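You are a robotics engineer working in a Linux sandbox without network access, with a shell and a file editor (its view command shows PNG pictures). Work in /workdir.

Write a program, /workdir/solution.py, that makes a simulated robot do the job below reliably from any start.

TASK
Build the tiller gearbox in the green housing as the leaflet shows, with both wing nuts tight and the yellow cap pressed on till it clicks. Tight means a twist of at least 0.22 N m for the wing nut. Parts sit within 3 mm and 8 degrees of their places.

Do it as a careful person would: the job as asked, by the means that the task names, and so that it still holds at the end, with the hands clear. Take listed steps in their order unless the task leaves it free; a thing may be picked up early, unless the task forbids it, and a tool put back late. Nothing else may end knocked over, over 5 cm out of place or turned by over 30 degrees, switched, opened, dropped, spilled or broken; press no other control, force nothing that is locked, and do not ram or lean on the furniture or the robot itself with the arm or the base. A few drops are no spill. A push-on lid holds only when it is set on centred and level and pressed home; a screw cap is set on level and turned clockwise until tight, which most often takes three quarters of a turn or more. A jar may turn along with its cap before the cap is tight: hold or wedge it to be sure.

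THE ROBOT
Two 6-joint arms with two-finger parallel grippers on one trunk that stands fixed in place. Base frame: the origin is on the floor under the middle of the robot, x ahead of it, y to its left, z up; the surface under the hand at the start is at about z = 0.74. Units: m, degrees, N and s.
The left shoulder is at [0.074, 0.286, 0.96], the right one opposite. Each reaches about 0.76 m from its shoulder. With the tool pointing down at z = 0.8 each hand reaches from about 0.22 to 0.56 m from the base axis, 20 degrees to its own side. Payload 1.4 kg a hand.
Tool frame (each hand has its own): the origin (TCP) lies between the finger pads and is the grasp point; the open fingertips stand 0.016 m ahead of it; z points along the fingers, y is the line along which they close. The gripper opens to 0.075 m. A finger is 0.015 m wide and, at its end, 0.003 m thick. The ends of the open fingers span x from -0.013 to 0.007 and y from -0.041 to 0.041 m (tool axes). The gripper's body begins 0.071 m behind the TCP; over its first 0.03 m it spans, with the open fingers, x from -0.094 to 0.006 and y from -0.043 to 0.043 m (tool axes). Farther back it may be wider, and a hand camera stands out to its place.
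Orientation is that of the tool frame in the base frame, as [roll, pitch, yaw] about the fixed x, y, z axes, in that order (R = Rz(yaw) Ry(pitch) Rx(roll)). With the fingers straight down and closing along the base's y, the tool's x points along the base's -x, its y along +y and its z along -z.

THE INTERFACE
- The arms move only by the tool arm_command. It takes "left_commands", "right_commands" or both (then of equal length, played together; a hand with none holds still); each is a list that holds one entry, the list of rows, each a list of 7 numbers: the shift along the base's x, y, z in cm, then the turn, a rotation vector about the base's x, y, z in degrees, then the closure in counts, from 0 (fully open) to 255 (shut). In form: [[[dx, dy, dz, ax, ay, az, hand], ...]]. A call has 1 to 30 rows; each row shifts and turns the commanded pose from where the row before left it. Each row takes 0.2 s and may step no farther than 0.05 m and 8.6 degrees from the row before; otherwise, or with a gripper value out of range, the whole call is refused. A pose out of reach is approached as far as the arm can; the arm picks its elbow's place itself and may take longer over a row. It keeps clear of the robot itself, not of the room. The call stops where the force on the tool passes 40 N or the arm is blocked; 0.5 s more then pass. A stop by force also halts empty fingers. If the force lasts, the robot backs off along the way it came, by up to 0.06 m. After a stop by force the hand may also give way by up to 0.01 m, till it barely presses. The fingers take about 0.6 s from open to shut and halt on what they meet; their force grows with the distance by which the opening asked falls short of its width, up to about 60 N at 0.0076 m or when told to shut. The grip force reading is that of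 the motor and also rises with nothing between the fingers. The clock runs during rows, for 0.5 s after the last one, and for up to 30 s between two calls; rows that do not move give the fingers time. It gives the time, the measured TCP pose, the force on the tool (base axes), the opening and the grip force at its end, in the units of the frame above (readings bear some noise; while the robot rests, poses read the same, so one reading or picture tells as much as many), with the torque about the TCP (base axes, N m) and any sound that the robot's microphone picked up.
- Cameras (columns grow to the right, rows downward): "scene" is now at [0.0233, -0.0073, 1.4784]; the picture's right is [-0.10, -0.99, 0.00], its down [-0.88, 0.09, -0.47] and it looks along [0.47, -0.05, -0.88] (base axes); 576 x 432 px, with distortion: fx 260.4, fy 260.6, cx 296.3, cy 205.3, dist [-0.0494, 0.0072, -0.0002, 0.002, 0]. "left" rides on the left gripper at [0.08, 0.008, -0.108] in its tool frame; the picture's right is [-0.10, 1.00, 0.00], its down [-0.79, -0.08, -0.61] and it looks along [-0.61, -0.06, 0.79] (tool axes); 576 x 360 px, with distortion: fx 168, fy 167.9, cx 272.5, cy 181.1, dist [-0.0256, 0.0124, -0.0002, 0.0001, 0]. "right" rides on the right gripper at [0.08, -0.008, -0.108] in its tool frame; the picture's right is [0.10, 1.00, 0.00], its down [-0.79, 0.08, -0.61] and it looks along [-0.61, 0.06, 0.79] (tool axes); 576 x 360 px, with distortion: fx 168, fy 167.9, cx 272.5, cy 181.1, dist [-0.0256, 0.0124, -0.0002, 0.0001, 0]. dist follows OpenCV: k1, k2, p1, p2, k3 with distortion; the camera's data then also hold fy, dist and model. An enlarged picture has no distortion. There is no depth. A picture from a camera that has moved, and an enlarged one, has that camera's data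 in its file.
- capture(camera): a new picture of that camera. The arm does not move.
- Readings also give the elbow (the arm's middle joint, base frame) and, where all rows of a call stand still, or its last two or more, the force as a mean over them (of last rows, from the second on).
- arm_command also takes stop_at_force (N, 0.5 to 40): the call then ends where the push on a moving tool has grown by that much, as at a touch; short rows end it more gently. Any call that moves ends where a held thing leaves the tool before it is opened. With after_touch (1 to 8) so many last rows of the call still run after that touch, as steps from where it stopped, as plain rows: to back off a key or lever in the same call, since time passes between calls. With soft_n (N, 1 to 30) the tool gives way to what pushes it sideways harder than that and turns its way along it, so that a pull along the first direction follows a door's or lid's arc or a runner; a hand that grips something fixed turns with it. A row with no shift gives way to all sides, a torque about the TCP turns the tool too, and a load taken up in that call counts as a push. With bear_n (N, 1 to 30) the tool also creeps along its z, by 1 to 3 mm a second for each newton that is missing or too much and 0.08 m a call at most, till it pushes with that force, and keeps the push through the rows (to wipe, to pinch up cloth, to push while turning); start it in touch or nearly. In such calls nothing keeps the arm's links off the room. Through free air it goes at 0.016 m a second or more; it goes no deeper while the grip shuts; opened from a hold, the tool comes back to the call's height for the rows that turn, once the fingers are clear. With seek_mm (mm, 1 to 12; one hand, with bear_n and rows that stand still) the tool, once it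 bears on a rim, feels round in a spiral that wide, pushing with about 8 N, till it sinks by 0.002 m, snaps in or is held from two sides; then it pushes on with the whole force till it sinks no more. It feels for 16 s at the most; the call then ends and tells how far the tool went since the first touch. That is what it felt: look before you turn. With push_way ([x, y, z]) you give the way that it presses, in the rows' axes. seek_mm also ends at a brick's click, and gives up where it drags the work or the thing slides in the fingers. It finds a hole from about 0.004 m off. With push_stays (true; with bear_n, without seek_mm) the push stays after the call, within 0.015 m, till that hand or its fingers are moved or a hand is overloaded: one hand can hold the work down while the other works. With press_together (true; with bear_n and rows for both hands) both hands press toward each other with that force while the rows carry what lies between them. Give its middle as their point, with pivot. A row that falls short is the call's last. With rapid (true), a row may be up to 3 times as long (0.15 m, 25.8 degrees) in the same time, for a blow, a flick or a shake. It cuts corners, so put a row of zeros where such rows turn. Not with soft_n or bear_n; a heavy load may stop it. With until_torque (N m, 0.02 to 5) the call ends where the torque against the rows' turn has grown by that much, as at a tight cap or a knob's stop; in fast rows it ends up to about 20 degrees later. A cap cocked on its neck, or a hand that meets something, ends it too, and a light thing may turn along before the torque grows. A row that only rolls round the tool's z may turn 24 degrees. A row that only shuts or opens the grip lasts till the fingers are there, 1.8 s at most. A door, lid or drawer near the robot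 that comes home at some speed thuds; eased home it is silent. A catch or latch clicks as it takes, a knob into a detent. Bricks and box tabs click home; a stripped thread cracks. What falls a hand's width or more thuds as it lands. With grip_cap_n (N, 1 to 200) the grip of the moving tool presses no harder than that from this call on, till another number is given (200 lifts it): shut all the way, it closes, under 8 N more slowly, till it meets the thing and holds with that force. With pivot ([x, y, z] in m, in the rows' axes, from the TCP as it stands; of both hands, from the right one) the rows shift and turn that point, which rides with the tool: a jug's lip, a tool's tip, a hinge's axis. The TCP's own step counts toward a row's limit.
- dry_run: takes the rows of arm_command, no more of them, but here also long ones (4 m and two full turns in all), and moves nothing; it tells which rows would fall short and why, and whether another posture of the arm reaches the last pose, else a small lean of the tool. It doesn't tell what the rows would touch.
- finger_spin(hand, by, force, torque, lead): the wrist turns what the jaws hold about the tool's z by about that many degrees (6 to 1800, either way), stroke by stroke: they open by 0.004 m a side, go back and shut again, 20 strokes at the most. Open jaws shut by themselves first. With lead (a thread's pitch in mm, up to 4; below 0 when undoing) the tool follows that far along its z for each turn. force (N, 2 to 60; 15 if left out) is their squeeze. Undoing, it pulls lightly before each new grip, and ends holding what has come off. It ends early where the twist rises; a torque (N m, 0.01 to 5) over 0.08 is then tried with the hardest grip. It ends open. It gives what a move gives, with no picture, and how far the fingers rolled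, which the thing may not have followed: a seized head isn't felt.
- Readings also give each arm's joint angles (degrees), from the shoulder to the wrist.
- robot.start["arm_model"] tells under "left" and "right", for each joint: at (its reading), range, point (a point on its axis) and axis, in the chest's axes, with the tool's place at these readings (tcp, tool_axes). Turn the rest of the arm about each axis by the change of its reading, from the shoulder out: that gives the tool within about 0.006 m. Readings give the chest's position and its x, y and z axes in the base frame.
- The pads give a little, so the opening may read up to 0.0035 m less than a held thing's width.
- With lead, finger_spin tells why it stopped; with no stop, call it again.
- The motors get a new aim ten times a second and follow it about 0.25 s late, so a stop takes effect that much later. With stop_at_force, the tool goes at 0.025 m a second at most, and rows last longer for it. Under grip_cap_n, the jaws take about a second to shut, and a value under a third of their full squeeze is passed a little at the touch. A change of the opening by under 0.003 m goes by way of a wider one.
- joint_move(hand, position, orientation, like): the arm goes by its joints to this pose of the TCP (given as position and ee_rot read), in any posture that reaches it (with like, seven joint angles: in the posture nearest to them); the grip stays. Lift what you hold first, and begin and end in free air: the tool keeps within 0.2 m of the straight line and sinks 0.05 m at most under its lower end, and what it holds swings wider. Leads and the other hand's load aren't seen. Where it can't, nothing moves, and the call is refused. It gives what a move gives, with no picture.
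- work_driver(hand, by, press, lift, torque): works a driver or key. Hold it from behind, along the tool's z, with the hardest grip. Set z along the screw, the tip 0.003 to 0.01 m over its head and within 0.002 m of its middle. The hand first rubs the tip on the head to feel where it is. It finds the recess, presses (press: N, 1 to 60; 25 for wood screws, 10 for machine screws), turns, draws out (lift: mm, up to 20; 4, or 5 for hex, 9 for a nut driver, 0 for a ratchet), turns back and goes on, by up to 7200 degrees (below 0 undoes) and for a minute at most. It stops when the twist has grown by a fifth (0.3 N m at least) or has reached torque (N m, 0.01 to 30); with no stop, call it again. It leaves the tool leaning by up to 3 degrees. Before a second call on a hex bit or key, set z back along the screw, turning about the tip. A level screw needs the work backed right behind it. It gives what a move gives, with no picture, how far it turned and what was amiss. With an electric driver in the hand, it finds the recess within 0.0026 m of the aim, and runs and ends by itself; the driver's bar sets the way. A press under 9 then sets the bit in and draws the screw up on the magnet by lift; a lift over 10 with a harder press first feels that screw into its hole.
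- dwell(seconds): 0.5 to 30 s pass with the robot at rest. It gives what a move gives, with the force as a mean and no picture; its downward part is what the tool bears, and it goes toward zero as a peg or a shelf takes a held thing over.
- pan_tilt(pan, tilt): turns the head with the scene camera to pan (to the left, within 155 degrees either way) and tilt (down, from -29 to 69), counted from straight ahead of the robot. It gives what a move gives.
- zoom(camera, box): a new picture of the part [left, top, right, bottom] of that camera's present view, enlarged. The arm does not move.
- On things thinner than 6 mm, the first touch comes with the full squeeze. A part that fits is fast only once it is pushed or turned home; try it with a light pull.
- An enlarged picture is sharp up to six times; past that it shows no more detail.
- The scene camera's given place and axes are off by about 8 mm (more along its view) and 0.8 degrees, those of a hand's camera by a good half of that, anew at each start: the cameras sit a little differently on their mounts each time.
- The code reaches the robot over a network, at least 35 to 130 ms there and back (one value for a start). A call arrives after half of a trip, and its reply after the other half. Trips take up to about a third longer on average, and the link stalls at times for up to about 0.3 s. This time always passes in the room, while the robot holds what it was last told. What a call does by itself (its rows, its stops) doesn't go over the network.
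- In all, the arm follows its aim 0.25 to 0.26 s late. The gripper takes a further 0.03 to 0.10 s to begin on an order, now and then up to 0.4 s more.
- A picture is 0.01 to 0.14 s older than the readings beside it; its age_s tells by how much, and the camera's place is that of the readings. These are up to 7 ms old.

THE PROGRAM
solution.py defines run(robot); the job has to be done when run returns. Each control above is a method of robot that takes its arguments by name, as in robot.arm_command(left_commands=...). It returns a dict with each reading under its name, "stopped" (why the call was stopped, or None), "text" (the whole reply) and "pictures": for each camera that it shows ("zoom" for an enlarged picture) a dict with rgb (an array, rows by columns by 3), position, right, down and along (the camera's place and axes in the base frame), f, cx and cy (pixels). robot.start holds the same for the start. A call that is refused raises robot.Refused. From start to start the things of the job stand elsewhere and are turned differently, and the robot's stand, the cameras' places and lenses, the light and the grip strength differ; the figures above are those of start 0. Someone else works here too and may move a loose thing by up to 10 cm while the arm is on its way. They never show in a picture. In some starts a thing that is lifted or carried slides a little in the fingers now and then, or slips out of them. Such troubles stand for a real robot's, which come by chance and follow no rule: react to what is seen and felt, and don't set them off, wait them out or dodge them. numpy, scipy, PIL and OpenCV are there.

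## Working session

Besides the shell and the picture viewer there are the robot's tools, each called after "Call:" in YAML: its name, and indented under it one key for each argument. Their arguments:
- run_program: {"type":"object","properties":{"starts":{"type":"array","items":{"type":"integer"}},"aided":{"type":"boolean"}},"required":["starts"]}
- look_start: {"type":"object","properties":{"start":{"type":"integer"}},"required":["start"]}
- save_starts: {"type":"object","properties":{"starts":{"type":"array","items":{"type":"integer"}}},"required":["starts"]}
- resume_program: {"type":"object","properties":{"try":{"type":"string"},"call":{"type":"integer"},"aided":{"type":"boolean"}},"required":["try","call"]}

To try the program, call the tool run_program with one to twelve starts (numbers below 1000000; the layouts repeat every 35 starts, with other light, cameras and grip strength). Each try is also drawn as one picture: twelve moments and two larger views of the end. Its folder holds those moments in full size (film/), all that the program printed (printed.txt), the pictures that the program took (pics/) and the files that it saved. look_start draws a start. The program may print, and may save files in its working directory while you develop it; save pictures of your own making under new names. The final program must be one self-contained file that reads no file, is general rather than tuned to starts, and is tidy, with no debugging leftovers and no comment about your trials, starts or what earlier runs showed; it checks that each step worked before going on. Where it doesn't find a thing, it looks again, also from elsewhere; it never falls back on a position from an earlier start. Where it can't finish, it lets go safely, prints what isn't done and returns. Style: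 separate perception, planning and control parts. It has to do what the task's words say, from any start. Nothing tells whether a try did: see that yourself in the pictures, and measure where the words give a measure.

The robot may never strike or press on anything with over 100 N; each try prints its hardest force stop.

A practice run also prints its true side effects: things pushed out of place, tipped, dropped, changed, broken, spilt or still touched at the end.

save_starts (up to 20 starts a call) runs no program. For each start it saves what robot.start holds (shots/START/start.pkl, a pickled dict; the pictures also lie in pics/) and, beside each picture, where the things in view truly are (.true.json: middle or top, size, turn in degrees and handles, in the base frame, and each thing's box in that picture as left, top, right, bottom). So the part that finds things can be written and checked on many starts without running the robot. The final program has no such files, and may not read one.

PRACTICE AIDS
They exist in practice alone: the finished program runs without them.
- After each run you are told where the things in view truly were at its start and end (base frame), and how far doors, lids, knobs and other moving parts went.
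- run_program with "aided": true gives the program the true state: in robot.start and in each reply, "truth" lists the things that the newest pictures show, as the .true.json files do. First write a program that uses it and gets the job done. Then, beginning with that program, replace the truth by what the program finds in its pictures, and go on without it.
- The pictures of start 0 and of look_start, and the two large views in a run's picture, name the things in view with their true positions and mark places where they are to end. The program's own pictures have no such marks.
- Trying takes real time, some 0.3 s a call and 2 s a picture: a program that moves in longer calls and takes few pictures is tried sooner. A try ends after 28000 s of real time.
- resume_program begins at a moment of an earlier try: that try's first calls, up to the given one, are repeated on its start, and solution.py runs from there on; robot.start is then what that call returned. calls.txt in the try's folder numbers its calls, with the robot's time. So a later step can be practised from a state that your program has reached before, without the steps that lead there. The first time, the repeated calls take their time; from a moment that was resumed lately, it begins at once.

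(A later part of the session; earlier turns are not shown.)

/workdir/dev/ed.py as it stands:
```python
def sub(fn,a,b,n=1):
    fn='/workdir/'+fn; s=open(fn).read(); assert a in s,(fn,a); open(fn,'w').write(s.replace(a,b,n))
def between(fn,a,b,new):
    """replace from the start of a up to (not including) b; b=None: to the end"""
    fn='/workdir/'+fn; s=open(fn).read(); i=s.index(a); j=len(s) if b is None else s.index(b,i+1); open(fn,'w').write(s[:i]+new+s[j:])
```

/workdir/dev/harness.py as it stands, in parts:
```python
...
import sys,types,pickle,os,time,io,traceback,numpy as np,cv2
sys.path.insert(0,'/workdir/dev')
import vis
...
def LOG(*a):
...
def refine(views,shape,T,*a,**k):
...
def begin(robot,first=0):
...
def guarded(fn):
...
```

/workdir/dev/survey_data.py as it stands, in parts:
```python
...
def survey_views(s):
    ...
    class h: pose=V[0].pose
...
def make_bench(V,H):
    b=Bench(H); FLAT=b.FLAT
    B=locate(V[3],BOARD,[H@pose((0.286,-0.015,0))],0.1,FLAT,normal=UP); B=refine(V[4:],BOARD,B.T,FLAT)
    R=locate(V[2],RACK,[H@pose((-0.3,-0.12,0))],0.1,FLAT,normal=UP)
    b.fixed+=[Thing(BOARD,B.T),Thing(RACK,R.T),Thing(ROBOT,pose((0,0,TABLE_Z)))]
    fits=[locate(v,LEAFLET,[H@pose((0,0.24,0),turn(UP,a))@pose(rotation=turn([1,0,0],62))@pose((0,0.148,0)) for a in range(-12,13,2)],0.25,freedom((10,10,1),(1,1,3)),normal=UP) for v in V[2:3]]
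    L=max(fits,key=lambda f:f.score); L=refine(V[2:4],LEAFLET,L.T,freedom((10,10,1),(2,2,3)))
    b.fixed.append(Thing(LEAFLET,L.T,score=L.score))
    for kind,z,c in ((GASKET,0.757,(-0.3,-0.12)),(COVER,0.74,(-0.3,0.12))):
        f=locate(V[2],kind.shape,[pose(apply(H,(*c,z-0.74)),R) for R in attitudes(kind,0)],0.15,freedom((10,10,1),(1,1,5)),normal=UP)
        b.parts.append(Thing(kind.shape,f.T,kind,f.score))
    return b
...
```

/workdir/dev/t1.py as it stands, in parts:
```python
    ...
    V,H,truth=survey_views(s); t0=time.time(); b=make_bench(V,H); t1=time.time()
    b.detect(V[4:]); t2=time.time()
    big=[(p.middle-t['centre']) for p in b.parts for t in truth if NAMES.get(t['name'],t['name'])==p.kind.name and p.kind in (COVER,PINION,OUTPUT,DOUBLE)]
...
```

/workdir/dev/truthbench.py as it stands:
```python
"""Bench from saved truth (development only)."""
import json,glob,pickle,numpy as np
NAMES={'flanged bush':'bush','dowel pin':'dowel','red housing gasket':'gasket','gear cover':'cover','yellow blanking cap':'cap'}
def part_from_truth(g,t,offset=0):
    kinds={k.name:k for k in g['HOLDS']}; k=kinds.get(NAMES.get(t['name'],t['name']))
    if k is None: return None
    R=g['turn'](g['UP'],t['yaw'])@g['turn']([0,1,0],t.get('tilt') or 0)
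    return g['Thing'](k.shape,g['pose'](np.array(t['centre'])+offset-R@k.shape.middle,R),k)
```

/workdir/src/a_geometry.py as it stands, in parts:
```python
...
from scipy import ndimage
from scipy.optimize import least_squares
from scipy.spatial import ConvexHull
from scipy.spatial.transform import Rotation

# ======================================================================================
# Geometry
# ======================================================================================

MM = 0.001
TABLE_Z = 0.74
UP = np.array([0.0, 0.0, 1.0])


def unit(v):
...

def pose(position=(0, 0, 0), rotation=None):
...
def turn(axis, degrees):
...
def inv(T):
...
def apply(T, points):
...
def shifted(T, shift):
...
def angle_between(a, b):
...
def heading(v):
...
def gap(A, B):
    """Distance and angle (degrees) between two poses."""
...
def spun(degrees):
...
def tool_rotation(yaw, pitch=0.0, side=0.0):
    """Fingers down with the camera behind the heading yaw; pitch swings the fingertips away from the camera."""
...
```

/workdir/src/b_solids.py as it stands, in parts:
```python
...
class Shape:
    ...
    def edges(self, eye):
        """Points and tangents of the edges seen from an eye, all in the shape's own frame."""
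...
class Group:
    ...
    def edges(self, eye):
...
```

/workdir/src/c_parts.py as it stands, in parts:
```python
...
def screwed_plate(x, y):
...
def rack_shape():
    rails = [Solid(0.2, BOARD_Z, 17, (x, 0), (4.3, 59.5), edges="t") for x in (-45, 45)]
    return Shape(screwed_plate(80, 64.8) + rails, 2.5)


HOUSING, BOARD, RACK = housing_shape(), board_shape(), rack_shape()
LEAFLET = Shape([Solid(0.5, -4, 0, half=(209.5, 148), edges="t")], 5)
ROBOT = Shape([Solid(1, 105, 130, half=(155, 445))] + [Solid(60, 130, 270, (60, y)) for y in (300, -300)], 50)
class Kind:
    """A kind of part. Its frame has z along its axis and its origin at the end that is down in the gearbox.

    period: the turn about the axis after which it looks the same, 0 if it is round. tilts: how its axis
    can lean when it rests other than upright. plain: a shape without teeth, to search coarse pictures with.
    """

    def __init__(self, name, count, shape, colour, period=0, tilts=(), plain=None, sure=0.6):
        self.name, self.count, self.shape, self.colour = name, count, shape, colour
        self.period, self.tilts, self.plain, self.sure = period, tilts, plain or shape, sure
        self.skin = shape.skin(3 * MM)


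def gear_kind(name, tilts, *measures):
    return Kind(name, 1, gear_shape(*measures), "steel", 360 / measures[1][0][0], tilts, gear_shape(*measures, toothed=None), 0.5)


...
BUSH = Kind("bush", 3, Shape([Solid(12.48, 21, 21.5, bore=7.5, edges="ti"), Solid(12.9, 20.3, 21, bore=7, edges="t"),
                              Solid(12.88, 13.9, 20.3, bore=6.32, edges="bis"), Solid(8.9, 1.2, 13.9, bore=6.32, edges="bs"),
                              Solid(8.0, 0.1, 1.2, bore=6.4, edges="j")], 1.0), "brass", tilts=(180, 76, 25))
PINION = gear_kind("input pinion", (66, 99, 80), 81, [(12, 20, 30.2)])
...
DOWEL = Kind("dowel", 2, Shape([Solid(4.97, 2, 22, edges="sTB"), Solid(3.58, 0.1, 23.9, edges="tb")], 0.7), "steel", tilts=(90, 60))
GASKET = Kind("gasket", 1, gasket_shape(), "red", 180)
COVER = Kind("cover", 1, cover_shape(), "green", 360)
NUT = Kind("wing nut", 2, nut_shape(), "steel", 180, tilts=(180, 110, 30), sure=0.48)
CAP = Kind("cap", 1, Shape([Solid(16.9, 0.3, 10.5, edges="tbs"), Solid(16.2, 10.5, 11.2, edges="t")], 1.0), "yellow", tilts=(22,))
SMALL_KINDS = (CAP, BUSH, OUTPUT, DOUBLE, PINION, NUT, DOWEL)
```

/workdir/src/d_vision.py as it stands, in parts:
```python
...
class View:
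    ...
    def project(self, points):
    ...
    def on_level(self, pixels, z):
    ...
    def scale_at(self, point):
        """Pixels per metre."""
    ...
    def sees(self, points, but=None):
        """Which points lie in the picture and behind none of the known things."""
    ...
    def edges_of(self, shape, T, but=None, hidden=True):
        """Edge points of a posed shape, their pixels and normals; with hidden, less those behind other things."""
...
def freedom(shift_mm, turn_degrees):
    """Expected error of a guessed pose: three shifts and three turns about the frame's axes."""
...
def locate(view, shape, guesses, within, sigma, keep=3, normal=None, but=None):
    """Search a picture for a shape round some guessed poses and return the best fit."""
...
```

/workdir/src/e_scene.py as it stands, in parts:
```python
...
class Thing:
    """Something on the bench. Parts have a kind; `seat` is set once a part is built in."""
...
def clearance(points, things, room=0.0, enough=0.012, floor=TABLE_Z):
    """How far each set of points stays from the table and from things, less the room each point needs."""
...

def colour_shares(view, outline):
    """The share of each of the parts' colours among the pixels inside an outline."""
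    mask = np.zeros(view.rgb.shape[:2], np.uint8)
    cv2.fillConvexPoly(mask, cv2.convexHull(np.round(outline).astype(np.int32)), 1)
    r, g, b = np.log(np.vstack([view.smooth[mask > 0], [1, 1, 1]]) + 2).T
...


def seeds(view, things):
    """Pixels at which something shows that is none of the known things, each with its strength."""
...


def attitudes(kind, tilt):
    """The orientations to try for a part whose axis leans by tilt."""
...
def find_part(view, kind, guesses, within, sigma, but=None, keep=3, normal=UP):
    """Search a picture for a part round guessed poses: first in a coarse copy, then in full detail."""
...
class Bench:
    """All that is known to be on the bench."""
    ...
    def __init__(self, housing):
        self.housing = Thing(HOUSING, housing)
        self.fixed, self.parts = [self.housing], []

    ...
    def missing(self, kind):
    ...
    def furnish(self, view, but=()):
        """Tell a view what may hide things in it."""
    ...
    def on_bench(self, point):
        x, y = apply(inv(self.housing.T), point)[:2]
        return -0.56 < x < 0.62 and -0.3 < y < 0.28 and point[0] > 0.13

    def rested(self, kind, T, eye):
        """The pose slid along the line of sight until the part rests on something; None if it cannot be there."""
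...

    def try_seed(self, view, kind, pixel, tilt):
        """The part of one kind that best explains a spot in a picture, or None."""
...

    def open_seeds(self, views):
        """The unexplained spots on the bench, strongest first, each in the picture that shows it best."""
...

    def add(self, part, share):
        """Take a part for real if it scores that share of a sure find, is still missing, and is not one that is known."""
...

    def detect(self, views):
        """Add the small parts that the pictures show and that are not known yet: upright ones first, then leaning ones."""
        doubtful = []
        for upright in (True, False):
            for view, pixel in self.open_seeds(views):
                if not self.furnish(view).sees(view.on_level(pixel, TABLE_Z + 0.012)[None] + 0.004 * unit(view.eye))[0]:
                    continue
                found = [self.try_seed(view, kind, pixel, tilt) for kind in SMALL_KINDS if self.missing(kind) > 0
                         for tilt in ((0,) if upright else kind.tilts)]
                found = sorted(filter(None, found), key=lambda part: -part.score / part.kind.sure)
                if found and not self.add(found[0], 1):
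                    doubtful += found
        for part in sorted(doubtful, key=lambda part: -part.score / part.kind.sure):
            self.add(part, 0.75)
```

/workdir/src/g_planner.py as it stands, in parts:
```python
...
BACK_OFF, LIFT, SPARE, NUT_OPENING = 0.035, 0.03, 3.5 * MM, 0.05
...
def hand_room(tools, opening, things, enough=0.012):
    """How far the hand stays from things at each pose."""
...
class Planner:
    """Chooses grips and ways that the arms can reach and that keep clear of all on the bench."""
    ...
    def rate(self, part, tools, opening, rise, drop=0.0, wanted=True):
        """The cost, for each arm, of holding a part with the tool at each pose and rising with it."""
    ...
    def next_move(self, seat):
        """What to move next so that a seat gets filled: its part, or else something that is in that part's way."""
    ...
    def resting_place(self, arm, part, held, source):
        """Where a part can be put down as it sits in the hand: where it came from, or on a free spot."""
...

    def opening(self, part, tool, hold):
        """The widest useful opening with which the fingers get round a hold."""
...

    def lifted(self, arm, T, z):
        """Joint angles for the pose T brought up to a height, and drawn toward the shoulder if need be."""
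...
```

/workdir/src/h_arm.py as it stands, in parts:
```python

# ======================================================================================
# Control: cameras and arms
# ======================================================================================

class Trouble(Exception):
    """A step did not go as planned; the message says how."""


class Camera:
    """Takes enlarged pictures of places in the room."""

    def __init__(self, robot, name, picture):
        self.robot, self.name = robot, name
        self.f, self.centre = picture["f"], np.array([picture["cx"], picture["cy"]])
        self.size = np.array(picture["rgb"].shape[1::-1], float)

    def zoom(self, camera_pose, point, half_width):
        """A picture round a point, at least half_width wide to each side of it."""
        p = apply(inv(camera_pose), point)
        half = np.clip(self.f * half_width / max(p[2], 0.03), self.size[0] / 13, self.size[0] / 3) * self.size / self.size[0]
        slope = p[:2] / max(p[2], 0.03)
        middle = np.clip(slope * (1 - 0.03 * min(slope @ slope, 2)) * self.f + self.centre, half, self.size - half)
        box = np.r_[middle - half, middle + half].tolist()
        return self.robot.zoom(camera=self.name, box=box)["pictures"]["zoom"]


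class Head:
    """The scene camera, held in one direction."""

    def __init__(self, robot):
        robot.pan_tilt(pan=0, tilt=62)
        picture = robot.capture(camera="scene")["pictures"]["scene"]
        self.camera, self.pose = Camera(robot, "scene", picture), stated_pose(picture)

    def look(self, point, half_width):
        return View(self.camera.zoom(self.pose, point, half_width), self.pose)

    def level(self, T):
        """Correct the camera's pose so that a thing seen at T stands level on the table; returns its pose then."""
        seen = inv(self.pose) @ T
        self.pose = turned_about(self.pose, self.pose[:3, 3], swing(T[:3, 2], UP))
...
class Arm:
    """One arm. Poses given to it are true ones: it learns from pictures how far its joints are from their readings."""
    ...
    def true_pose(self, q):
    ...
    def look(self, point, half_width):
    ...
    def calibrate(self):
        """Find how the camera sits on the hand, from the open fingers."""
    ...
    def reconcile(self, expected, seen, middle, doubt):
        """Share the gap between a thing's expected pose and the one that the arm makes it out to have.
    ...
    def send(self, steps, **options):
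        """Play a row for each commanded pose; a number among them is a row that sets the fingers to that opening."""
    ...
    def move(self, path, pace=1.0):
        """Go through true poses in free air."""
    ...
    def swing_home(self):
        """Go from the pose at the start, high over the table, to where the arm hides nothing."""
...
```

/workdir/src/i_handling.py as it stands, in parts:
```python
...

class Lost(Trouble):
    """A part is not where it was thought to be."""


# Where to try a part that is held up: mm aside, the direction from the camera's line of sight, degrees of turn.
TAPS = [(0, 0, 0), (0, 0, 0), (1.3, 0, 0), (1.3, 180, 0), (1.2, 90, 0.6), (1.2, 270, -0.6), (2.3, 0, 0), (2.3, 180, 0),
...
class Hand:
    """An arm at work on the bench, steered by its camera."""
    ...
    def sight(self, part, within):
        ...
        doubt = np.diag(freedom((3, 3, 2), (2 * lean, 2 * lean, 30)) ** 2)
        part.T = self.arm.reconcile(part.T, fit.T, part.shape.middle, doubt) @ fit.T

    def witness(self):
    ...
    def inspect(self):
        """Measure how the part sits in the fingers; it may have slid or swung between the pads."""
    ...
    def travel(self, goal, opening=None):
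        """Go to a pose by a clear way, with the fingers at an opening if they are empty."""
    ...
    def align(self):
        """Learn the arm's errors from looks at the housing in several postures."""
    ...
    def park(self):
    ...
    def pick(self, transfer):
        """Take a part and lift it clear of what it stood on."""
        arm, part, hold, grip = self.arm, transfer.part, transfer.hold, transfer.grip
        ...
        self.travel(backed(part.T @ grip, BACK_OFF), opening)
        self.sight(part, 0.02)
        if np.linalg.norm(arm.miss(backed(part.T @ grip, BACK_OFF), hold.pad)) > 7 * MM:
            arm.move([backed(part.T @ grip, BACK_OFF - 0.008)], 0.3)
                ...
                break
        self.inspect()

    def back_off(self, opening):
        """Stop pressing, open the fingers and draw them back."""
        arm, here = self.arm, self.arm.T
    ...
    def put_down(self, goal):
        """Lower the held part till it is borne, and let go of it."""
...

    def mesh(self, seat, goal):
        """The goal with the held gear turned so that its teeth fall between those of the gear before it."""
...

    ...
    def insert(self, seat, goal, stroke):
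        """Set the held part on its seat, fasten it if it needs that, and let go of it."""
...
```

View /workdir/view/m.png

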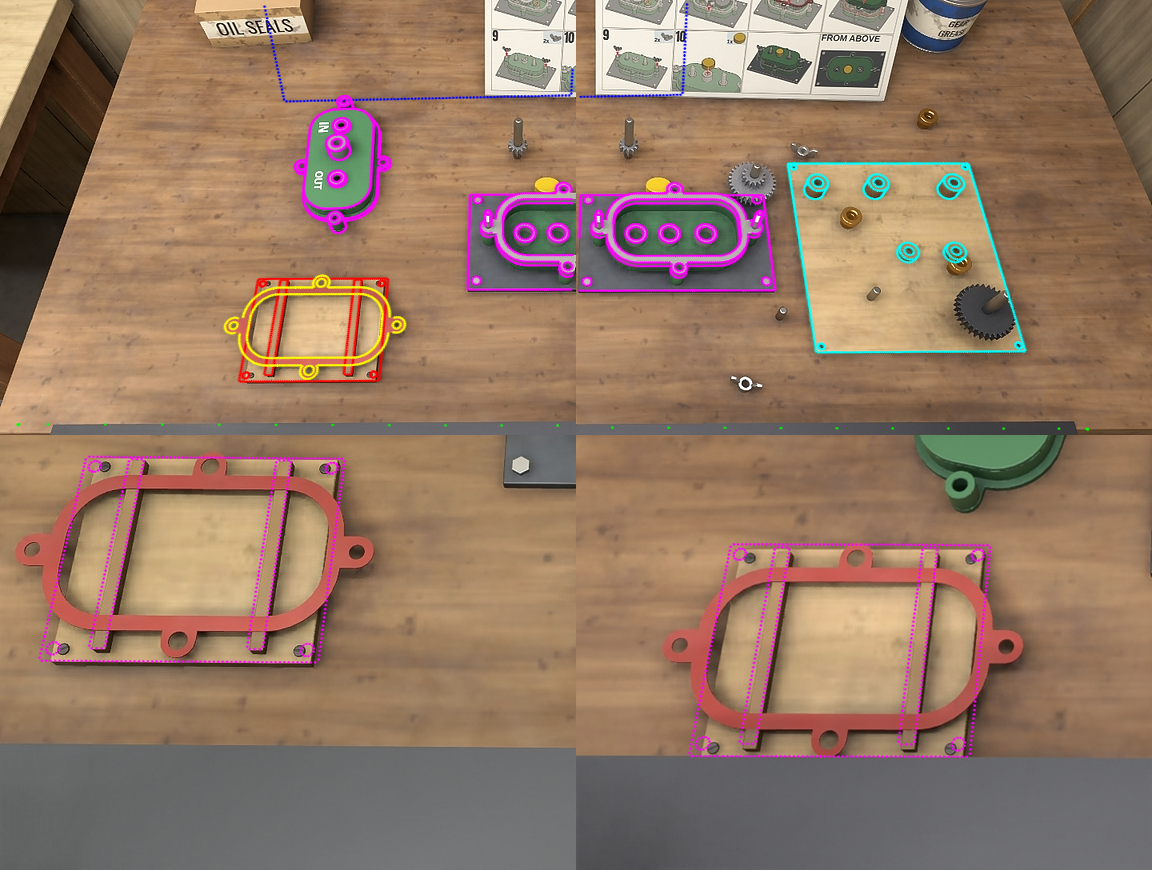

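```bash
cd /workdir; python3 - <<'E'
import sys; sys.path.insert(0,'/workdir/dev')
from ed import *
sub('src/c_parts.py','screwed_plate(80, 64.8)','screwed_plate(75, 64.8)')
sub('src/e_scene.py','and point[0] > 0.13','and point[0] > (0.14 if abs(point[1]) < 0.44 else 0.21)')
sub('dev/survey_data.py','for v in V[2:3]]','for v in V[2:4]]')
E
cat > dev/t7.py <<'E'
from survey_data import *
for s,name,at in ((7,NUT,(0.515,0.059,0.749)),(11,CAP,(0.313,-0.337,0.752)),(2,DOWEL,(0.376,-0.103,0.76)),(4,DOWEL,(0.317,-0.218,0.745)),(4,BUSH,(0.186,-0.138,0.751))):
    V,H,truth=survey_views(s); b=make_bench(V,H); kind=name
    for view,pixel in b.open_seeds(V[4:]):
        if np.linalg.norm(view.on_level(pixel,at[2])-at)>0.035: continue
        b.furnish(view)
        for tilt in (0,*kind.tilts):
            guesses=[]
            for R in attitudes(kind, tilt):
                height = -((kind.skin - kind.shape.middle) @ R[2]).min()
                guesses.append(pose(view.on_level(pixel, TABLE_Z + 4 * MM + height) - R @ kind.shape.middle, R))
            lean = 1.5 if tilt in (0, 180) else 10
            fit = find_part(view, kind, guesses, kind.shape.reach + 3 * MM, freedom((8, 8, 3), (lean, lean, 10)))
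            px=view.edges_of(kind.shape,fit.T)[1]; r=b.try_seed(view,kind,pixel,tilt)
            print(s,kind.name,tilt,'%.2f'%fit.score,fit.count,apply(fit.T,kind.shape.middle),'tilt %.0f'%angle_between(fit.T[:3,2],UP),b.rested(kind,fit.T,view.eye) is not None,{k:round(float(v),2) for k,v in colour_shares(view,px).items() if v>0.02} if len(px) else 0,r and round(r.score,2))
E
python3 dev/t7.py
```

```text
7 wing nut 0 0.49 268 [0.51  0.052 0.753] tilt 1 True {'steel': 1.0} 0.49
7 wing nut 180 0.33 230 [0.505 0.052 0.752] tilt 179 True {'steel': 1.0} 0.33
7 wing nut 110 0.29 224 [0.511 0.052 0.752] tilt 114 True {'steel': 1.0} None
7 wing nut 30 0.39 286 [0.51  0.052 0.756] tilt 34 True {'steel': 1.0} 0.39
11 cap 0 0.45 264 [ 0.32  -0.343  0.751] tilt 0 True {'yellow': 0.12, 'brass': 0.26, 'steel': 0.62} None
11 cap 22 0.68 274 [ 0.319 -0.342  0.754] tilt 27 True {'yellow': 0.12, 'brass': 0.27, 'steel': 0.61} None
2 dowel 0 0.43 106 [ 0.379 -0.115  0.756] tilt 0 True {'steel': 1.0} 0.43
2 dowel 90 0.30 112 [ 0.38  -0.117  0.749] tilt 79 True {'steel': 1.0} None
2 dowel 60 0.92 23 [ 0.403 -0.108  0.753] tilt 61 False {'green': 0.11, 'steel': 1.0} None
4 dowel 0 0.23 132 [ 0.309 -0.208  0.756] tilt 0 True {'steel': 1.0} None
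4 dowel 90 0.45 137 [ 0.315 -0.219  0.749] tilt 90 True {'steel': 1.0} 0.45
4 dowel 60 0.46 138 [ 0.313 -0.217  0.753] tilt 60 True {'steel': 1.0} 0.46
4 bush 0 0.71 150 [ 0.181 -0.138  0.754] tilt 0 True {'brass': 0.39, 'steel': 0.61} 0.6
4 bush 180 0.45 146 [ 0.184 -0.14   0.754] tilt 180 True {'brass': 0.39, 'steel': 0.61} 0.41
4 bush 76 0.71 120 [ 0.171 -0.123  0.756] tilt 77 True {'steel': 1.0} None
4 bush 25 0.76 179 [ 0.183 -0.139  0.755] tilt 15 True {'brass': 0.39, 'steel': 0.61} 0.67
```

```bash
cd /workdir; cat > dev/t7.py <<'E'
from survey_data import *
import truthbench
def tint(view,outline):
    mask=np.zeros(view.rgb.shape[:2],np.uint8); cv2.fillConvexPoly(mask,cv2.convexHull(np.round(outline).astype(np.int32)),1)
    f=lambda c:np.log(c[...,1]+2)-np.log(c[...,2]+2)
    return np.percentile(f(view.smooth[mask>0]),60),np.median(f(view.smooth[::8,::8]))
for s in range(12):
    V,H,truth=survey_views(s); o={}
    for t in truth:
        p=truthbench.part_from_truth(globals(),t)
        if not p or p.kind in (COVER,GASKET) or p.tilt>30: continue
        v=min(V[4:],key=lambda v:np.abs(v.project(p.middle)/v.size-0.5).max()); v.blockers=[]
        f=find_part(v,p.kind,[p.T],0.025,freedom(8,(8,8,10)))
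        if f.score>0.42: a,m=tint(v,v.edges_of(p.shape,f.T)[1]); o.setdefault(p.kind.name[:3],[]).append(a-m)
    print(s,'wood %.2f'%m,' '.join(k+' '+','.join('%.2f'%x for x in v) for k,v in sorted(o.items())))
E
python3 dev/t7.py
```

```text
0 wood 0.20 bus 0.62,0.53,0.54 dou -0.30 dow 0.02,0.08 inp -0.03 out -0.27 win -0.09,-0.05
1 wood 0.30 bus 0.53,0.30,0.60 cap 0.40 dou -0.24 dow 0.06,0.02 inp -0.08 out -0.25 win -0.14,-0.07
2 wood 0.33 bus 0.58,0.54 cap 0.89 dou -0.28 dow -0.20,0.01 inp -0.00 win -0.09,-0.10
3 wood 0.40 bus 0.58,0.54,0.26 cap 1.22 dou -0.12 dow 0.08,0.02 inp -0.03 out -0.25 win -0.06,-0.07
4 wood 0.27 bus 0.53,0.59 cap 0.72 dou -0.29 inp -0.09 out -0.26 win -0.10,-0.13
5 wood 0.31 bus 0.49,0.78 cap 0.98 dou -0.27 dow 0.01,0.04 inp 0.16 out -0.27 win -0.09,-0.13
6 wood 0.34 bus 0.63,0.52,0.58 cap 1.33 dou -0.28 dow 0.01,0.05 inp -0.05 out -0.32 win -0.11,-0.09
7 wood 0.27 bus 0.48,0.46,0.50 cap 1.13 dou -0.30 dow 0.04,-0.04 inp -0.08 out -0.26 win -0.06,-0.19
8 wood 0.18 bus 0.57,0.58,0.53 cap 1.30 dou -0.14 dow 0.00,0.18 inp -0.10 out -0.31 win -0.12,-0.10
9 wood 0.39 bus 0.47,0.47,0.53 cap 1.14 dou -0.29 dow -0.02,0.01 inp -0.06 out -0.27 win -0.11,0.00
10 wood 0.34 bus 0.37,0.60,0.58 cap 1.13 dou -0.29 dow 0.06,-0.00 inp -0.03 out -0.25 win -0.07,-0.09
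11 wood 0.30 bus 0.49,0.56,0.56 cap 0.26 dow 0.04,0.08 inp -0.03 out -0.23 win -0.10,-0.09
```

```bash
cd /workdir; python3 - <<'E'
import sys; sys.path.insert(0,'/workdir/dev')
from ed import *
between('src/e_scene.py','def colour_shares','def seeds','''def yellowness(view, outline, percentile):
    """How much yellower than the table the pixels inside an outline are."""
    mask = np.zeros(view.rgb.shape[:2], np.uint8)
    cv2.fillConvexPoly(mask, cv2.convexHull(np.round(outline).astype(np.int32)), 1)
    if not mask.any():
        return 0.0
    inside, whole = (np.log((rgb[..., 1] + 2) / (rgb[..., 2] + 2)) for rgb in (view.smooth[mask > 0], view.smooth[::8, ::8]))
    return np.percentile(inside, percentile) - np.median(whole)


''')
between('src/e_scene.py','    def rested(self','    def open_seeds','''    def rested(self, kind, T, view):
        """The pose slid along the line of sight until the part rests on something; None if it cannot be there."""
        points = apply(T, kind.skin)
        sight = view.eye - points.mean(0)
        for height in np.arange(0, 80, 1.5) * MM:
            shift = sight / sight[2] * (TABLE_Z + height - points[:, 2].min())
            if clearance(points + shift, self.things) > -1.2 * MM and view.sees(points + shift + 2 * MM * unit(sight)).mean() > 0.25:
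                return shifted(T, shift)
        return None

    def try_seed(self, view, kind, pixel, tilt):
        """The part of one kind that best explains a spot in a picture, or None."""
        square = pixel + np.array([(1, 0), (0, 1), (-1, 0), (0, -1)]) * 0.014 * view.scale_at(view.on_level(pixel, TABLE_Z))
        if kind.yellow and yellowness(view, square, 93) < 0.12:
            return None
        guesses = []
        for R in attitudes(kind, tilt):
            height = -((kind.skin - kind.shape.middle) @ R[2]).min()
            guesses.append(pose(view.on_level(pixel, TABLE_Z + 4 * MM + height) - R @ kind.shape.middle, R))
        lean = 1.5 if tilt in (0, 180) else 10
        sigma = freedom((8, 8, 3), (lean, lean, 10))
        fit = find_part(view, kind, guesses, kind.shape.reach + 3 * MM, sigma)
        T = self.rested(kind, fit.T, view) if fit.score > 0.28 else None
        if T is None:
            return None
        fit = refine([view], kind.shape, T, sigma / 3, (3, 2))
        pixels = view.edges_of(kind.shape, fit.T)[1]
        if len(pixels) < 10 or not (yellowness(view, pixels, 60) > 0.12 if kind.yellow else yellowness(view, pixels, 60) < 0.3):
            return None
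        shown = len(pixels) / len(kind.shape.edges(apply(inv(fit.T), view.eye))[0])
        failures = sum(np.linalg.norm(place - apply(T, kind.shape.middle)) < 0.015 for place in self.failures)
        trust = min(1.0, 0.35 + shown) * (0.92 if tilt else 1) * 0.85 ** failures
        return Thing(kind.shape, self.rested(kind, fit.T, view) if tilt else T, kind, fit.score * trust)

''')
sub('src/e_scene.py','self.rested(kind, fit.T, view) if tilt else T, kind','T, kind')
sub('src/e_scene.py','self.fixed, self.parts = [self.housing], []','self.fixed, self.parts, self.failures = [self.housing], [], []')
between('src/e_scene.py','    def detect(self, views):',None,'''    def detect(self, views):
        """Add the small parts that the pictures clearly show, upright ones first; returns those that they may show."""
        doubtful = []
        for upright in (True, False):
            for view, pixel in self.open_seeds(views):
                spot = view.on_level(pixel, TABLE_Z + 0.012)
                if any(clearance(spot[None], [part], floor=0) < 4 * MM for part in self.loose if part.kind in SMALL_KINDS):
                    continue
                found = [self.try_seed(self.furnish(view), kind, pixel, tilt) for kind in SMALL_KINDS
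                         if self.missing(kind) > 0 for tilt in ((0,) if upright else kind.tilts)]
                found = sorted(filter(None, found), key=lambda part: -part.score / part.kind.sure)
                if found and not self.add(found[0], 1):
                    doubtful += found
        return sorted(doubtful, key=lambda part: -part.score / part.kind.sure)

    def detect_large(self, views, kind):
        """Add the cover or the gasket: it is looked for beside the rack first, and then all over the pictures."""
        near = apply(self.housing.T, (-0.3, -0.12 if kind is GASKET else 0.12, 0.017 if kind is GASKET else 0))
        searches = [(views[0], near, 0.13)] + [(view, view.on_level(view.size / 2, near[2]), 0.33) for view in views]
        for view, point, within in searches:
            self.furnish(view)
            fit = locate(view, kind.shape, [pose(point, R) for R in attitudes(kind, 0)], within,
                         freedom((10, 10, 2), (4, 4, 5)), keep=4, normal=UP)
            flipped = refine([view], kind.shape, fit.T @ spun(180), freedom((10, 10, 2), (4, 4, 5)))
            fit = max(fit, flipped, key=lambda f: f.score)
            T = self.rested(kind, fit.T, view) if fit.score > 0.5 and fit.count > 200 else None
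            if T is not None and np.linalg.norm(T[:2, 3] - self.housing.T[:2, 3]) > 0.01:
                return self.parts.append(Thing(kind.shape, T, kind, fit.score))


class Survey:
    """Finds out with the scene camera what is on the bench."""

    TILES = [(x, y, TABLE_Z + 0.01) for x in (0.25, 0.44, 0.65) for y in (0.44, 0.21, -0.02, -0.25, -0.48)]

    def __init__(self, head):
        self.head = head
        self.bench = bench = Bench(self.find_housing())
        housing, (left, right) = bench.housing.T, self.wide_views()
        for shape, view, at in ((BOARD, right, (0.286, -0.015, 0)), (RACK, left, (-0.3, -0.12, 0))):
            fit = locate(view, shape, [housing @ pose(at) @ spun(a) for a in (-3, 0, 3)], 0.12, bench.FLAT, normal=UP)
            bench.fixed += [Thing(shape, fit.T)] if fit.score > 0.3 else []
        leaning = pose(rotation=turn([1, 0, 0], 62)) @ pose((0, 0.148, 0))
        guesses = [housing @ pose((0, 0.24, 0), turn(UP, a)) @ leaning for a in range(-12, 13, 2)]
        view = head.look(apply(housing, (0, 0.25, 0.1)), 0.42)
        fit = locate(view, LEAFLET, guesses, 0.25, freedom((10, 10, 1), (2, 2, 3)), normal=UP)
        LOG("housing", housing[:3, 3], "%.1f" % heading(housing[:3, 0]), "leaflet %.2f" % fit.score, apply(inv(housing), fit.T[:3, 3]), len(bench.fixed))
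        bench.fixed += [Thing(LEAFLET, fit.T if fit.score > 0.5 else guesses[6]), Thing(ROBOT, pose(TABLE_Z * UP))]

    def find_housing(self):
        for y in (0, 0.2, -0.2):
            middle = np.array([0.43, y, TABLE_Z])
            guesses = [pose(middle, turn(UP, a - 90)) for a in (-8, -4, 0, 4, 8)]
            fit = locate(self.head.look(middle, 0.3), HOUSING, guesses, 0.2, freedom(10, 2), normal=UP)
            fit = refine([self.head.look(fit.T[:3, 3] + 0.02 * UP, 0.15)], HOUSING, fit.T, freedom(10, 2), (10, 6, 3, 2))
            if fit.score > 0.5:
                return self.head.level(fit.T)
        raise Trouble("the housing is not in sight")

    def wide_views(self):
        return [self.head.look(apply(self.bench.housing.T, (x, 0, 0.01)), 0.36) for x in (-0.25, 0.25)]

    def look_round(self):
        """Find the loose parts anew; returns doubtful finds, and spots that nothing explains."""
        bench = self.bench
        before, bench.parts = bench.loose, [part for part in bench.parts if part.seat]
        wide = self.wide_views() if bench.missing(COVER) else []
        for kind in (GASKET, COVER):
            if bench.missing(kind):
                bench.detect_large(wide, kind)
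        tiles = [self.head.look(point, 0.16) for point in self.TILES]
        doubtful = bench.detect(tiles)
        for part in before + doubtful:
            bench.add(part, 0.88)
        return doubtful, [view.on_level(pixel, TABLE_Z + 0.01) for view, pixel in bench.open_seeds(tiles)]
''')
sub('src/c_parts.py','def __init__(self, name, count, shape, colour, period=0, tilts=(), plain=None, sure=0.6):\n        self.name, self.count, self.shape, self.colour = name, count, shape, colour','def __init__(self, name, count, shape, period=0, tilts=(), plain=None, sure=0.6, yellow=False):\n        self.name, self.count, self.shape, self.yellow = name, count, shape, yellow')
s=open('src/c_parts.py').read()
s=s.replace(', "steel"','').replace(', "red"','').replace(', "green"','').replace('"brass", tilts=(180, 76, 25))','tilts=(180, 76, 25), yellow=True)').replace('"yellow", tilts=(22,))','tilts=(22, 180), yellow=True)')
s=s.replace('to search coarse pictures with.\n','to search coarse pictures with.\n    sure: the score from which a find is taken for real.\n')
open('src/c_parts.py','w').write(s)
sub('src/h_arm.py','''class Trouble(Exception):
    """A step did not go as planned; the message says how."""


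''','')
sub('src/a_geometry.py','''from scipy.spatial.transform import Rotation
''','''from scipy.spatial.transform import Rotation


class Trouble(Exception):
    """A step did not go as planned; the message says how."""


class Lost(Trouble):
    """A part is not where it was thought to be."""

''')
sub('src/a_geometry.py','from scipy.optimize import least_squares\n','')
sub('src/i_handling.py','''class Lost(Trouble):
    """A part is not where it was thought to be."""


''','')
sub('src/g_planner.py','''    def opening(self, part, tool, hold):''','''    def lookout(self, point):
        """An arm, and a pose from which its camera looks down on a point past the fingers; None if there is none."""
        sight, mount = turn([0, 1, 0], -16) @ UP, self.arms[0].mount[:3, 3]
        rotations = [tool_rotation(yaw, pitch) for yaw in np.arange(0, 360, 30) for pitch in (-15, 0, 15, 30)]
        tools = np.array([pose(point - R @ (0.29 * sight + mount), R) for R in rotations])
        costs = self.rate(None, tools, 0.075, 0) + [(angle_between(R @ sight, -UP) / 15) ** 2 for R in rotations]
        arm, k = np.unravel_index(costs.argmin(), costs.shape)
        return (self.arms[arm], tools[k]) if np.isfinite(costs.min()) else None

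    def opening(self, part, tool, hold):''')
sub('src/i_handling.py','''        part.T = self.arm.reconcile(part.T, fit.T, part.shape.middle, doubt) @ fit.T
''','''        if np.linalg.norm(fit.T[:2, 3] - part.T[:2, 3]) > 0.014 or angle_between(fit.T[:3, 2], part.T[:3, 2]) > 9:
            doubt *= 100
        part.T = self.arm.reconcile(part.T, fit.T, part.shape.middle, doubt) @ fit.T
''')
sub('src/i_handling.py','''        """Take a part and lift it clear of what it stood on."""''','''        """Take a part and lift it clear of what it stood on; returns False if it lies too unlike the plan for that."""''')
sub('src/i_handling.py','''        self.sight(part, 0.02)
''','''        planned = part.T
        self.sight(part, 0.02)
        shift, angle = gap(part.T, planned)
        if shift > 0.014 or angle > 9:
            return False
''')
sub('src/i_handling.py','''                break
        self.inspect()
''','''                break
        self.inspect()
        return True
''')
sub('src/i_handling.py','''    def mesh(self, seat, goal):''','''    def withdraw(self):
        """Get clear of whatever the hand was at; returns the part if that has slipped out of the fingers."""
        arm, lost = self.arm, None
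        if self.part:
            arm.send([0])
            if arm.opening < self.hold.width - 5 * MM:
                lost, self.part = self.part, None
        if self.part:
            arm.sag = np.zeros(6)
            arm.move([arm.true_pose(self.planner.lifted(arm, arm.T, min(arm.T[2, 3] + 0.05, TABLE_Z + 0.16)))], 0.25)
        elif hand_room(arm.T, arm.opening, self.bench.things) < 0.011:
            self.back_off(min(arm.opening + 2 * SPARE, 0.06))
        return lost

    def scan(self, goal, point):
        """Look at a place from close by; returns doubtful finds."""
        self.travel(goal, 0.075)
        return self.bench.detect([self.arm.look(point, 0.16)])

    def mesh(self, seat, goal):''')
open('src/j_job.py','w').write('''

# ======================================================================================
# The job
# ======================================================================================

class Job:
    """Fills the seats in the leaflet's order, and starts afresh from a look round when a step goes wrong."""

    def __init__(self, robot):
        arms = [Arm(robot, side) for side in ("left", "right")]
        for arm in arms:
            arm.swing_home()
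            arm.calibrate()
        head = Head(robot)
        self.survey = Survey(head)
        self.bench = self.survey.bench
        self.planner = Planner(self.bench, arms)
        self.hands = {arm: Hand(arm, head, self.bench, self.planner) for arm in arms}

    def hand_of(self, arm):
        """A hand that is ready for work, with the other one out of its way."""
        for other in self.hands.values():
            if other.arm is not arm:
                other.park()
        if not self.hands[arm].aligned:
            self.hands[arm].align()
        return self.hands[arm]

    def take_stock(self, thorough):
        """Find all loose parts, from close by where the scene camera does not show them."""
        bench = self.bench
        for hand in self.hands.values():
            hand.park()
        doubtful, spots = self.survey.look_round()
        LOG("stock", *["%s %.2f %s t%.0f;" % (p.kind.name, p.score, p.middle, p.tilt) for p in bench.loose])
        for point in bench.hiding_places([part.middle for part in doubtful] + spots, thorough):
            if not any(bench.missing(kind) for kind in SMALL_KINDS):
                break
            lookout = self.planner.lookout(point)
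            if lookout:
                doubtful += self.hand_of(lookout[0]).scan(lookout[1], point)
                LOG("scanned", point, [kind.name for kind in SMALL_KINDS if bench.missing(kind)])
        for part in sorted(doubtful, key=lambda part: -part.score / part.kind.sure):
            bench.add(part, 0.65)

    def step(self, seat):
        """Move one part toward filling a seat."""
        plan = self.planner.next_move(seat)
        LOG("PLAN", seat.name, plan.arm.side, "cost %.1f" % plan.cost, plan.part.kind.name, plan.part.middle, "lean %.0f" % angle_between((plan.part.T @ plan.grip)[:3, 2], -UP), "" if plan.seat else plan.goal[:3, 3])
        hand = self.hand_of(plan.arm)
        try:
            if not hand.pick(plan):
                return
        except Lost:
            self.bench.parts.remove(plan.part)
            self.bench.failures.append(plan.part.middle)
            raise
        if plan.seat:
            hand.insert(seat, plan.goal, plan.stroke)
        else:
            hand.put_down(plan.goal)

    def free_hands(self):
        """Get both hands clear and empty."""
        for hand in self.hands.values():
            for _ in range(3):
                try:
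                    lost = hand.withdraw()
                    if lost:
                        self.bench.parts.remove(lost)
                    if hand.part:
                        hand.put_down(self.planner.resting_place(hand.arm, hand.part, hand.held, hand.source))
                    hand.park()
                    break
                except Trouble as trouble:
                    print("While getting clear:", trouble)

    def fill(self, seat):
        troubles = 0
        for _ in range(16):
            try:
                if troubles and self.stale or not any(part.kind is seat.kind for part in self.bench.loose):
                    self.take_stock(thorough=troubles > 1)
                    self.stale = False
                self.step(seat)
            except Trouble as trouble:
                print(f"At the {seat.name}: {trouble}.")
                LOG("TROUBLE", seat.name, trouble)
                troubles, self.stale = troubles + 1, True
                self.free_hands()
            if any(part.seat is seat for part in self.bench.parts) or troubles > 6:
                break
        return any(part.seat is seat for part in self.bench.parts)


def run(robot):
    left = list(SEATS)
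    try:
        job = Job(robot)
        while left and job.fill(left[0]):
            left.pop(0)
        job.free_hands()
    except Trouble as trouble:
        print("Giving up:", trouble)
    print("Not done: " + ", ".join(seat.name for seat in left) if left else "The gearbox is built.")
''')
sub('src/e_scene.py','''    def rested(self''','''    def hiding_places(self, spots, thorough):
        """Where to look from close by: at some spots, behind the housing and the robot's edge, and then all over."""
        behind = list(apply(self.housing.T, [(x, 0.07, 0.01) for x in (-0.07, 0.07)]))
        rows = [(x, y, TABLE_Z) for x in ((0.2, 0.37, 0.54, 0.68) if thorough else (0.2,)) for y in np.arange(0.25, -0.6, -0.2)]
        places = []
        for point in spots[:1] + behind + spots[1:5] + list(np.array(rows)):
            if all(np.linalg.norm(point - other) > 0.07 for other in places):
                places.append(point)
        return places

    def rested(self''')
E
cat > solution.py <<'E'
import sys
sys.path.insert(0,'/workdir/dev')
import harness as h
def run(robot):
    robot=h.begin(robot)
    h.guarded(lambda: h.g['run'](robot))
E
cp solution.py dev/stub_full.py
sed -i 's/    b.detect(V\[4:\]); t2/    [b.add(p,0.88) for p in b.detect(V[4:])]; t2/' dev/t1.py
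rm -f view/*; (python3 dev/t1.py 0 1 2 3 4 5 > /tmp/a.txt 2>&1 &  python3 dev/t1.py 6 7 8 9 10 11 > /tmp/b.txt 2>&1; wait); cat /tmp/a.txt /tmp/b.txt
```

```text
0 8s 19s leaf 0.88 
1 8s 16s leaf 0.93 
2 9s 92s leaf 0.93 MISSED dowel [0.376, -0.103, 0.76] 0
3 11s 27s leaf 0.87 
4 12s 24s leaf 0.84 MISSED dowel [0.317, -0.218, 0.745] 90 MISSED dowel [0.429, -0.047, 0.76] 0
5 10s 20s leaf 0.86 
6 8s 13s leaf 0.93 dow72(dz -9)
7 8s 13s leaf 0.92 
8 8s 20s leaf 0.86 
9 8s 14s leaf 0.92 cap66(dz 8)
10 10s 24s leaf 0.94 
11 9s 40s leaf 0.93 
```

Call:
run_program:
  starts: [1,5]
  aided: true

```text
start 1: the program ran to its end; ended at 447 s after 236 calls; force stops 0; side effects: gb output is still touched; picture: runs/020_start1/film.png
truly, at the start (base frame, m): flanged bush middle [0.552, -0.137, 0.76], turned -148.0 degrees; flanged bush middle [0.345, 0.089, 0.751], turned -139.0 degrees; flanged bush middle [0.604, 0.125, 0.751], turned 69.0 degrees; input pinion middle [0.284, -0.159, 0.78], turned -104.0 degrees; double gear middle [0.464, -0.061, 0.772], turned -137.0 degrees; output gear middle [0.442, -0.187, 0.793], turned 119.0 degrees; dowel pin middle [0.347, -0.2, 0.761], turned 57.0 degrees; dowel pin middle [0.451, -0.387, 0.752], turned 59.0 degrees; red housing gasket middle [0.35, 0.38, 0.758], turned -90.0 degrees; gear cover middle [0.572, 0.417, 0.761], turned 99.0 degrees; wing nut middle [0.358, -0.027, 0.749], turned 12.0 degrees; wing nut middle [0.619, -0.103, 0.749], turned 95.0 degrees; yellow blanking cap middle [0.365, -0.346, 0.746], turned 68.0 degrees
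truly, at the end (base frame, m): flanged bush middle [0.469, 0.13, 0.765], turned 174.0 degrees; flanged bush middle [0.47, 0.042, 0.765], turned -35.0 degrees; input pinion middle [0.47, 0.13, 0.797], turned -74.0 degrees; double gear middle [0.47, 0.088, 0.789], turned 156.0 degrees; output gear middle [0.47, 0.043, 0.829], turned 139.0 degrees; dowel pin middle [0.347, -0.2, 0.761], turned 57.0 degrees; dowel pin middle [0.451, -0.387, 0.752], turned 59.0 degrees; red housing gasket middle [0.35, 0.38, 0.758], turned -90.0 degrees; gear cover middle [0.572, 0.417, 0.761], turned 99.0 degrees; wing nut middle [0.358, -0.027, 0.749], turned 12.0 degrees; wing nut middle [0.619, -0.103, 0.749], turned 95.0 degrees; yellow blanking cap middle [0.365, -0.346, 0.746], turned 68.0 degrees; gearbox leaflet middle [0.792, 0.216, 0.873], turned -84.0 degrees
At the output bush: the arm was stopped: stopped in row 6 (right hand): the arm was blocked; the commanded pose is now the measured one.
While getting clear: the arm was stopped: stopped in row 4 (right hand): the arm was blocked; the commanded pose is now the measured one
7, in follow
    reply = self.send(steps, **options)
  File "/workdir/src/h_arm.py", line 164, in send
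    reply = self.robot.arm_command(**{self.side + "_commands": [rows]}, **options)
  File "/workdir/dev/devlog.py", line 17, in call
    t=time.time(); r=fn(**kw); s.n+=1; s._save(name,kw,r,time.time()-t); return r
                     ~~^^^^^^
           ~~~~~~~~~~~~^^
Refused: row 1 steps farther than a row can; nothing moved

start 5: the program ran to its end; ended at 621 s after 276 calls; force stops 0; side effects: none; picture: runs/020_start5/film.png
truly, at the start (base frame, m): flanged bush middle [0.254, -0.284, 0.76], turned 166.0 degrees; flanged bush middle [0.574, 0.013, 0.751], turned -97.0 degrees; flanged bush middle [0.25, -0.081, 0.751], turned 118.0 degrees; input pinion middle [0.549, 0.073, 0.78], turned 128.0 degrees; double gear middle [0.246, -0.445, 0.772], turned 99.0 degrees; output gear middle [0.429, -0.258, 0.793], turned 68.0 degrees; dowel pin middle [0.48, -0.091, 0.752], turned -177.0 degrees; dowel pin middle [0.327, -0.312, 0.761], turned -56.0 degrees; red housing gasket middle [0.25, 0.33, 0.758], turned -90.0 degrees; gear cover middle [0.453, 0.306, 0.761], turned -85.0 degrees; wing nut middle [0.514, -0.045, 0.749], turned -134.0 degrees; wing nut middle [0.373, -0.122, 0.749], turned -164.0 degrees; yellow blanking cap middle [0.344, -0.209, 0.754], turned -74.0 degrees
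truly, at the end (base frame, m): flanged bush middle [0.37, 0.08, 0.765], turned 61.0 degrees; flanged bush middle [0.37, 0.038, 0.765], turned -82.0 degrees; flanged bush middle [0.263, -0.119, 0.755], turned 95.0 degrees; input pinion middle [0.549, 0.073, 0.78], turned 128.0 degrees; double gear middle [0.246, -0.445, 0.772], turned 99.0 degrees; output gear middle [0.429, -0.258, 0.793], turned 68.0 degrees; dowel pin middle [0.48, -0.091, 0.752], turned -177.0 degrees; dowel pin middle [0.327, -0.312, 0.761], turned -56.0 degrees; red housing gasket middle [0.25, 0.33, 0.758], turned -90.0 degrees; gear cover middle [0.453, 0.306, 0.761], turned -85.0 degrees; wing nut middle [0.514, -0.045, 0.749], turned -134.0 degrees; wing nut middle [0.373, -0.122, 0.749], turned -164.0 degrees; yellow blanking cap middle [0.344, -0.209, 0.754], turned -74.0 degrees
At the output bush: the arm fell short of a pose.
At the output bush: the fingers missed the bush.
At the output bush: the bush is not seen in the fingers.
At the output bush: the bush is not seen in the fingers.
At the output bush: the fingers missed the bush.
At the output bush: the bush is not seen in the fingers.
At the output bush: the bush is not where it was seen.
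Not done: output bush, input pinion, double gear, output gear, far dowel, near dowel, gasket, cover, left wing nut, right wing nut, cap
```

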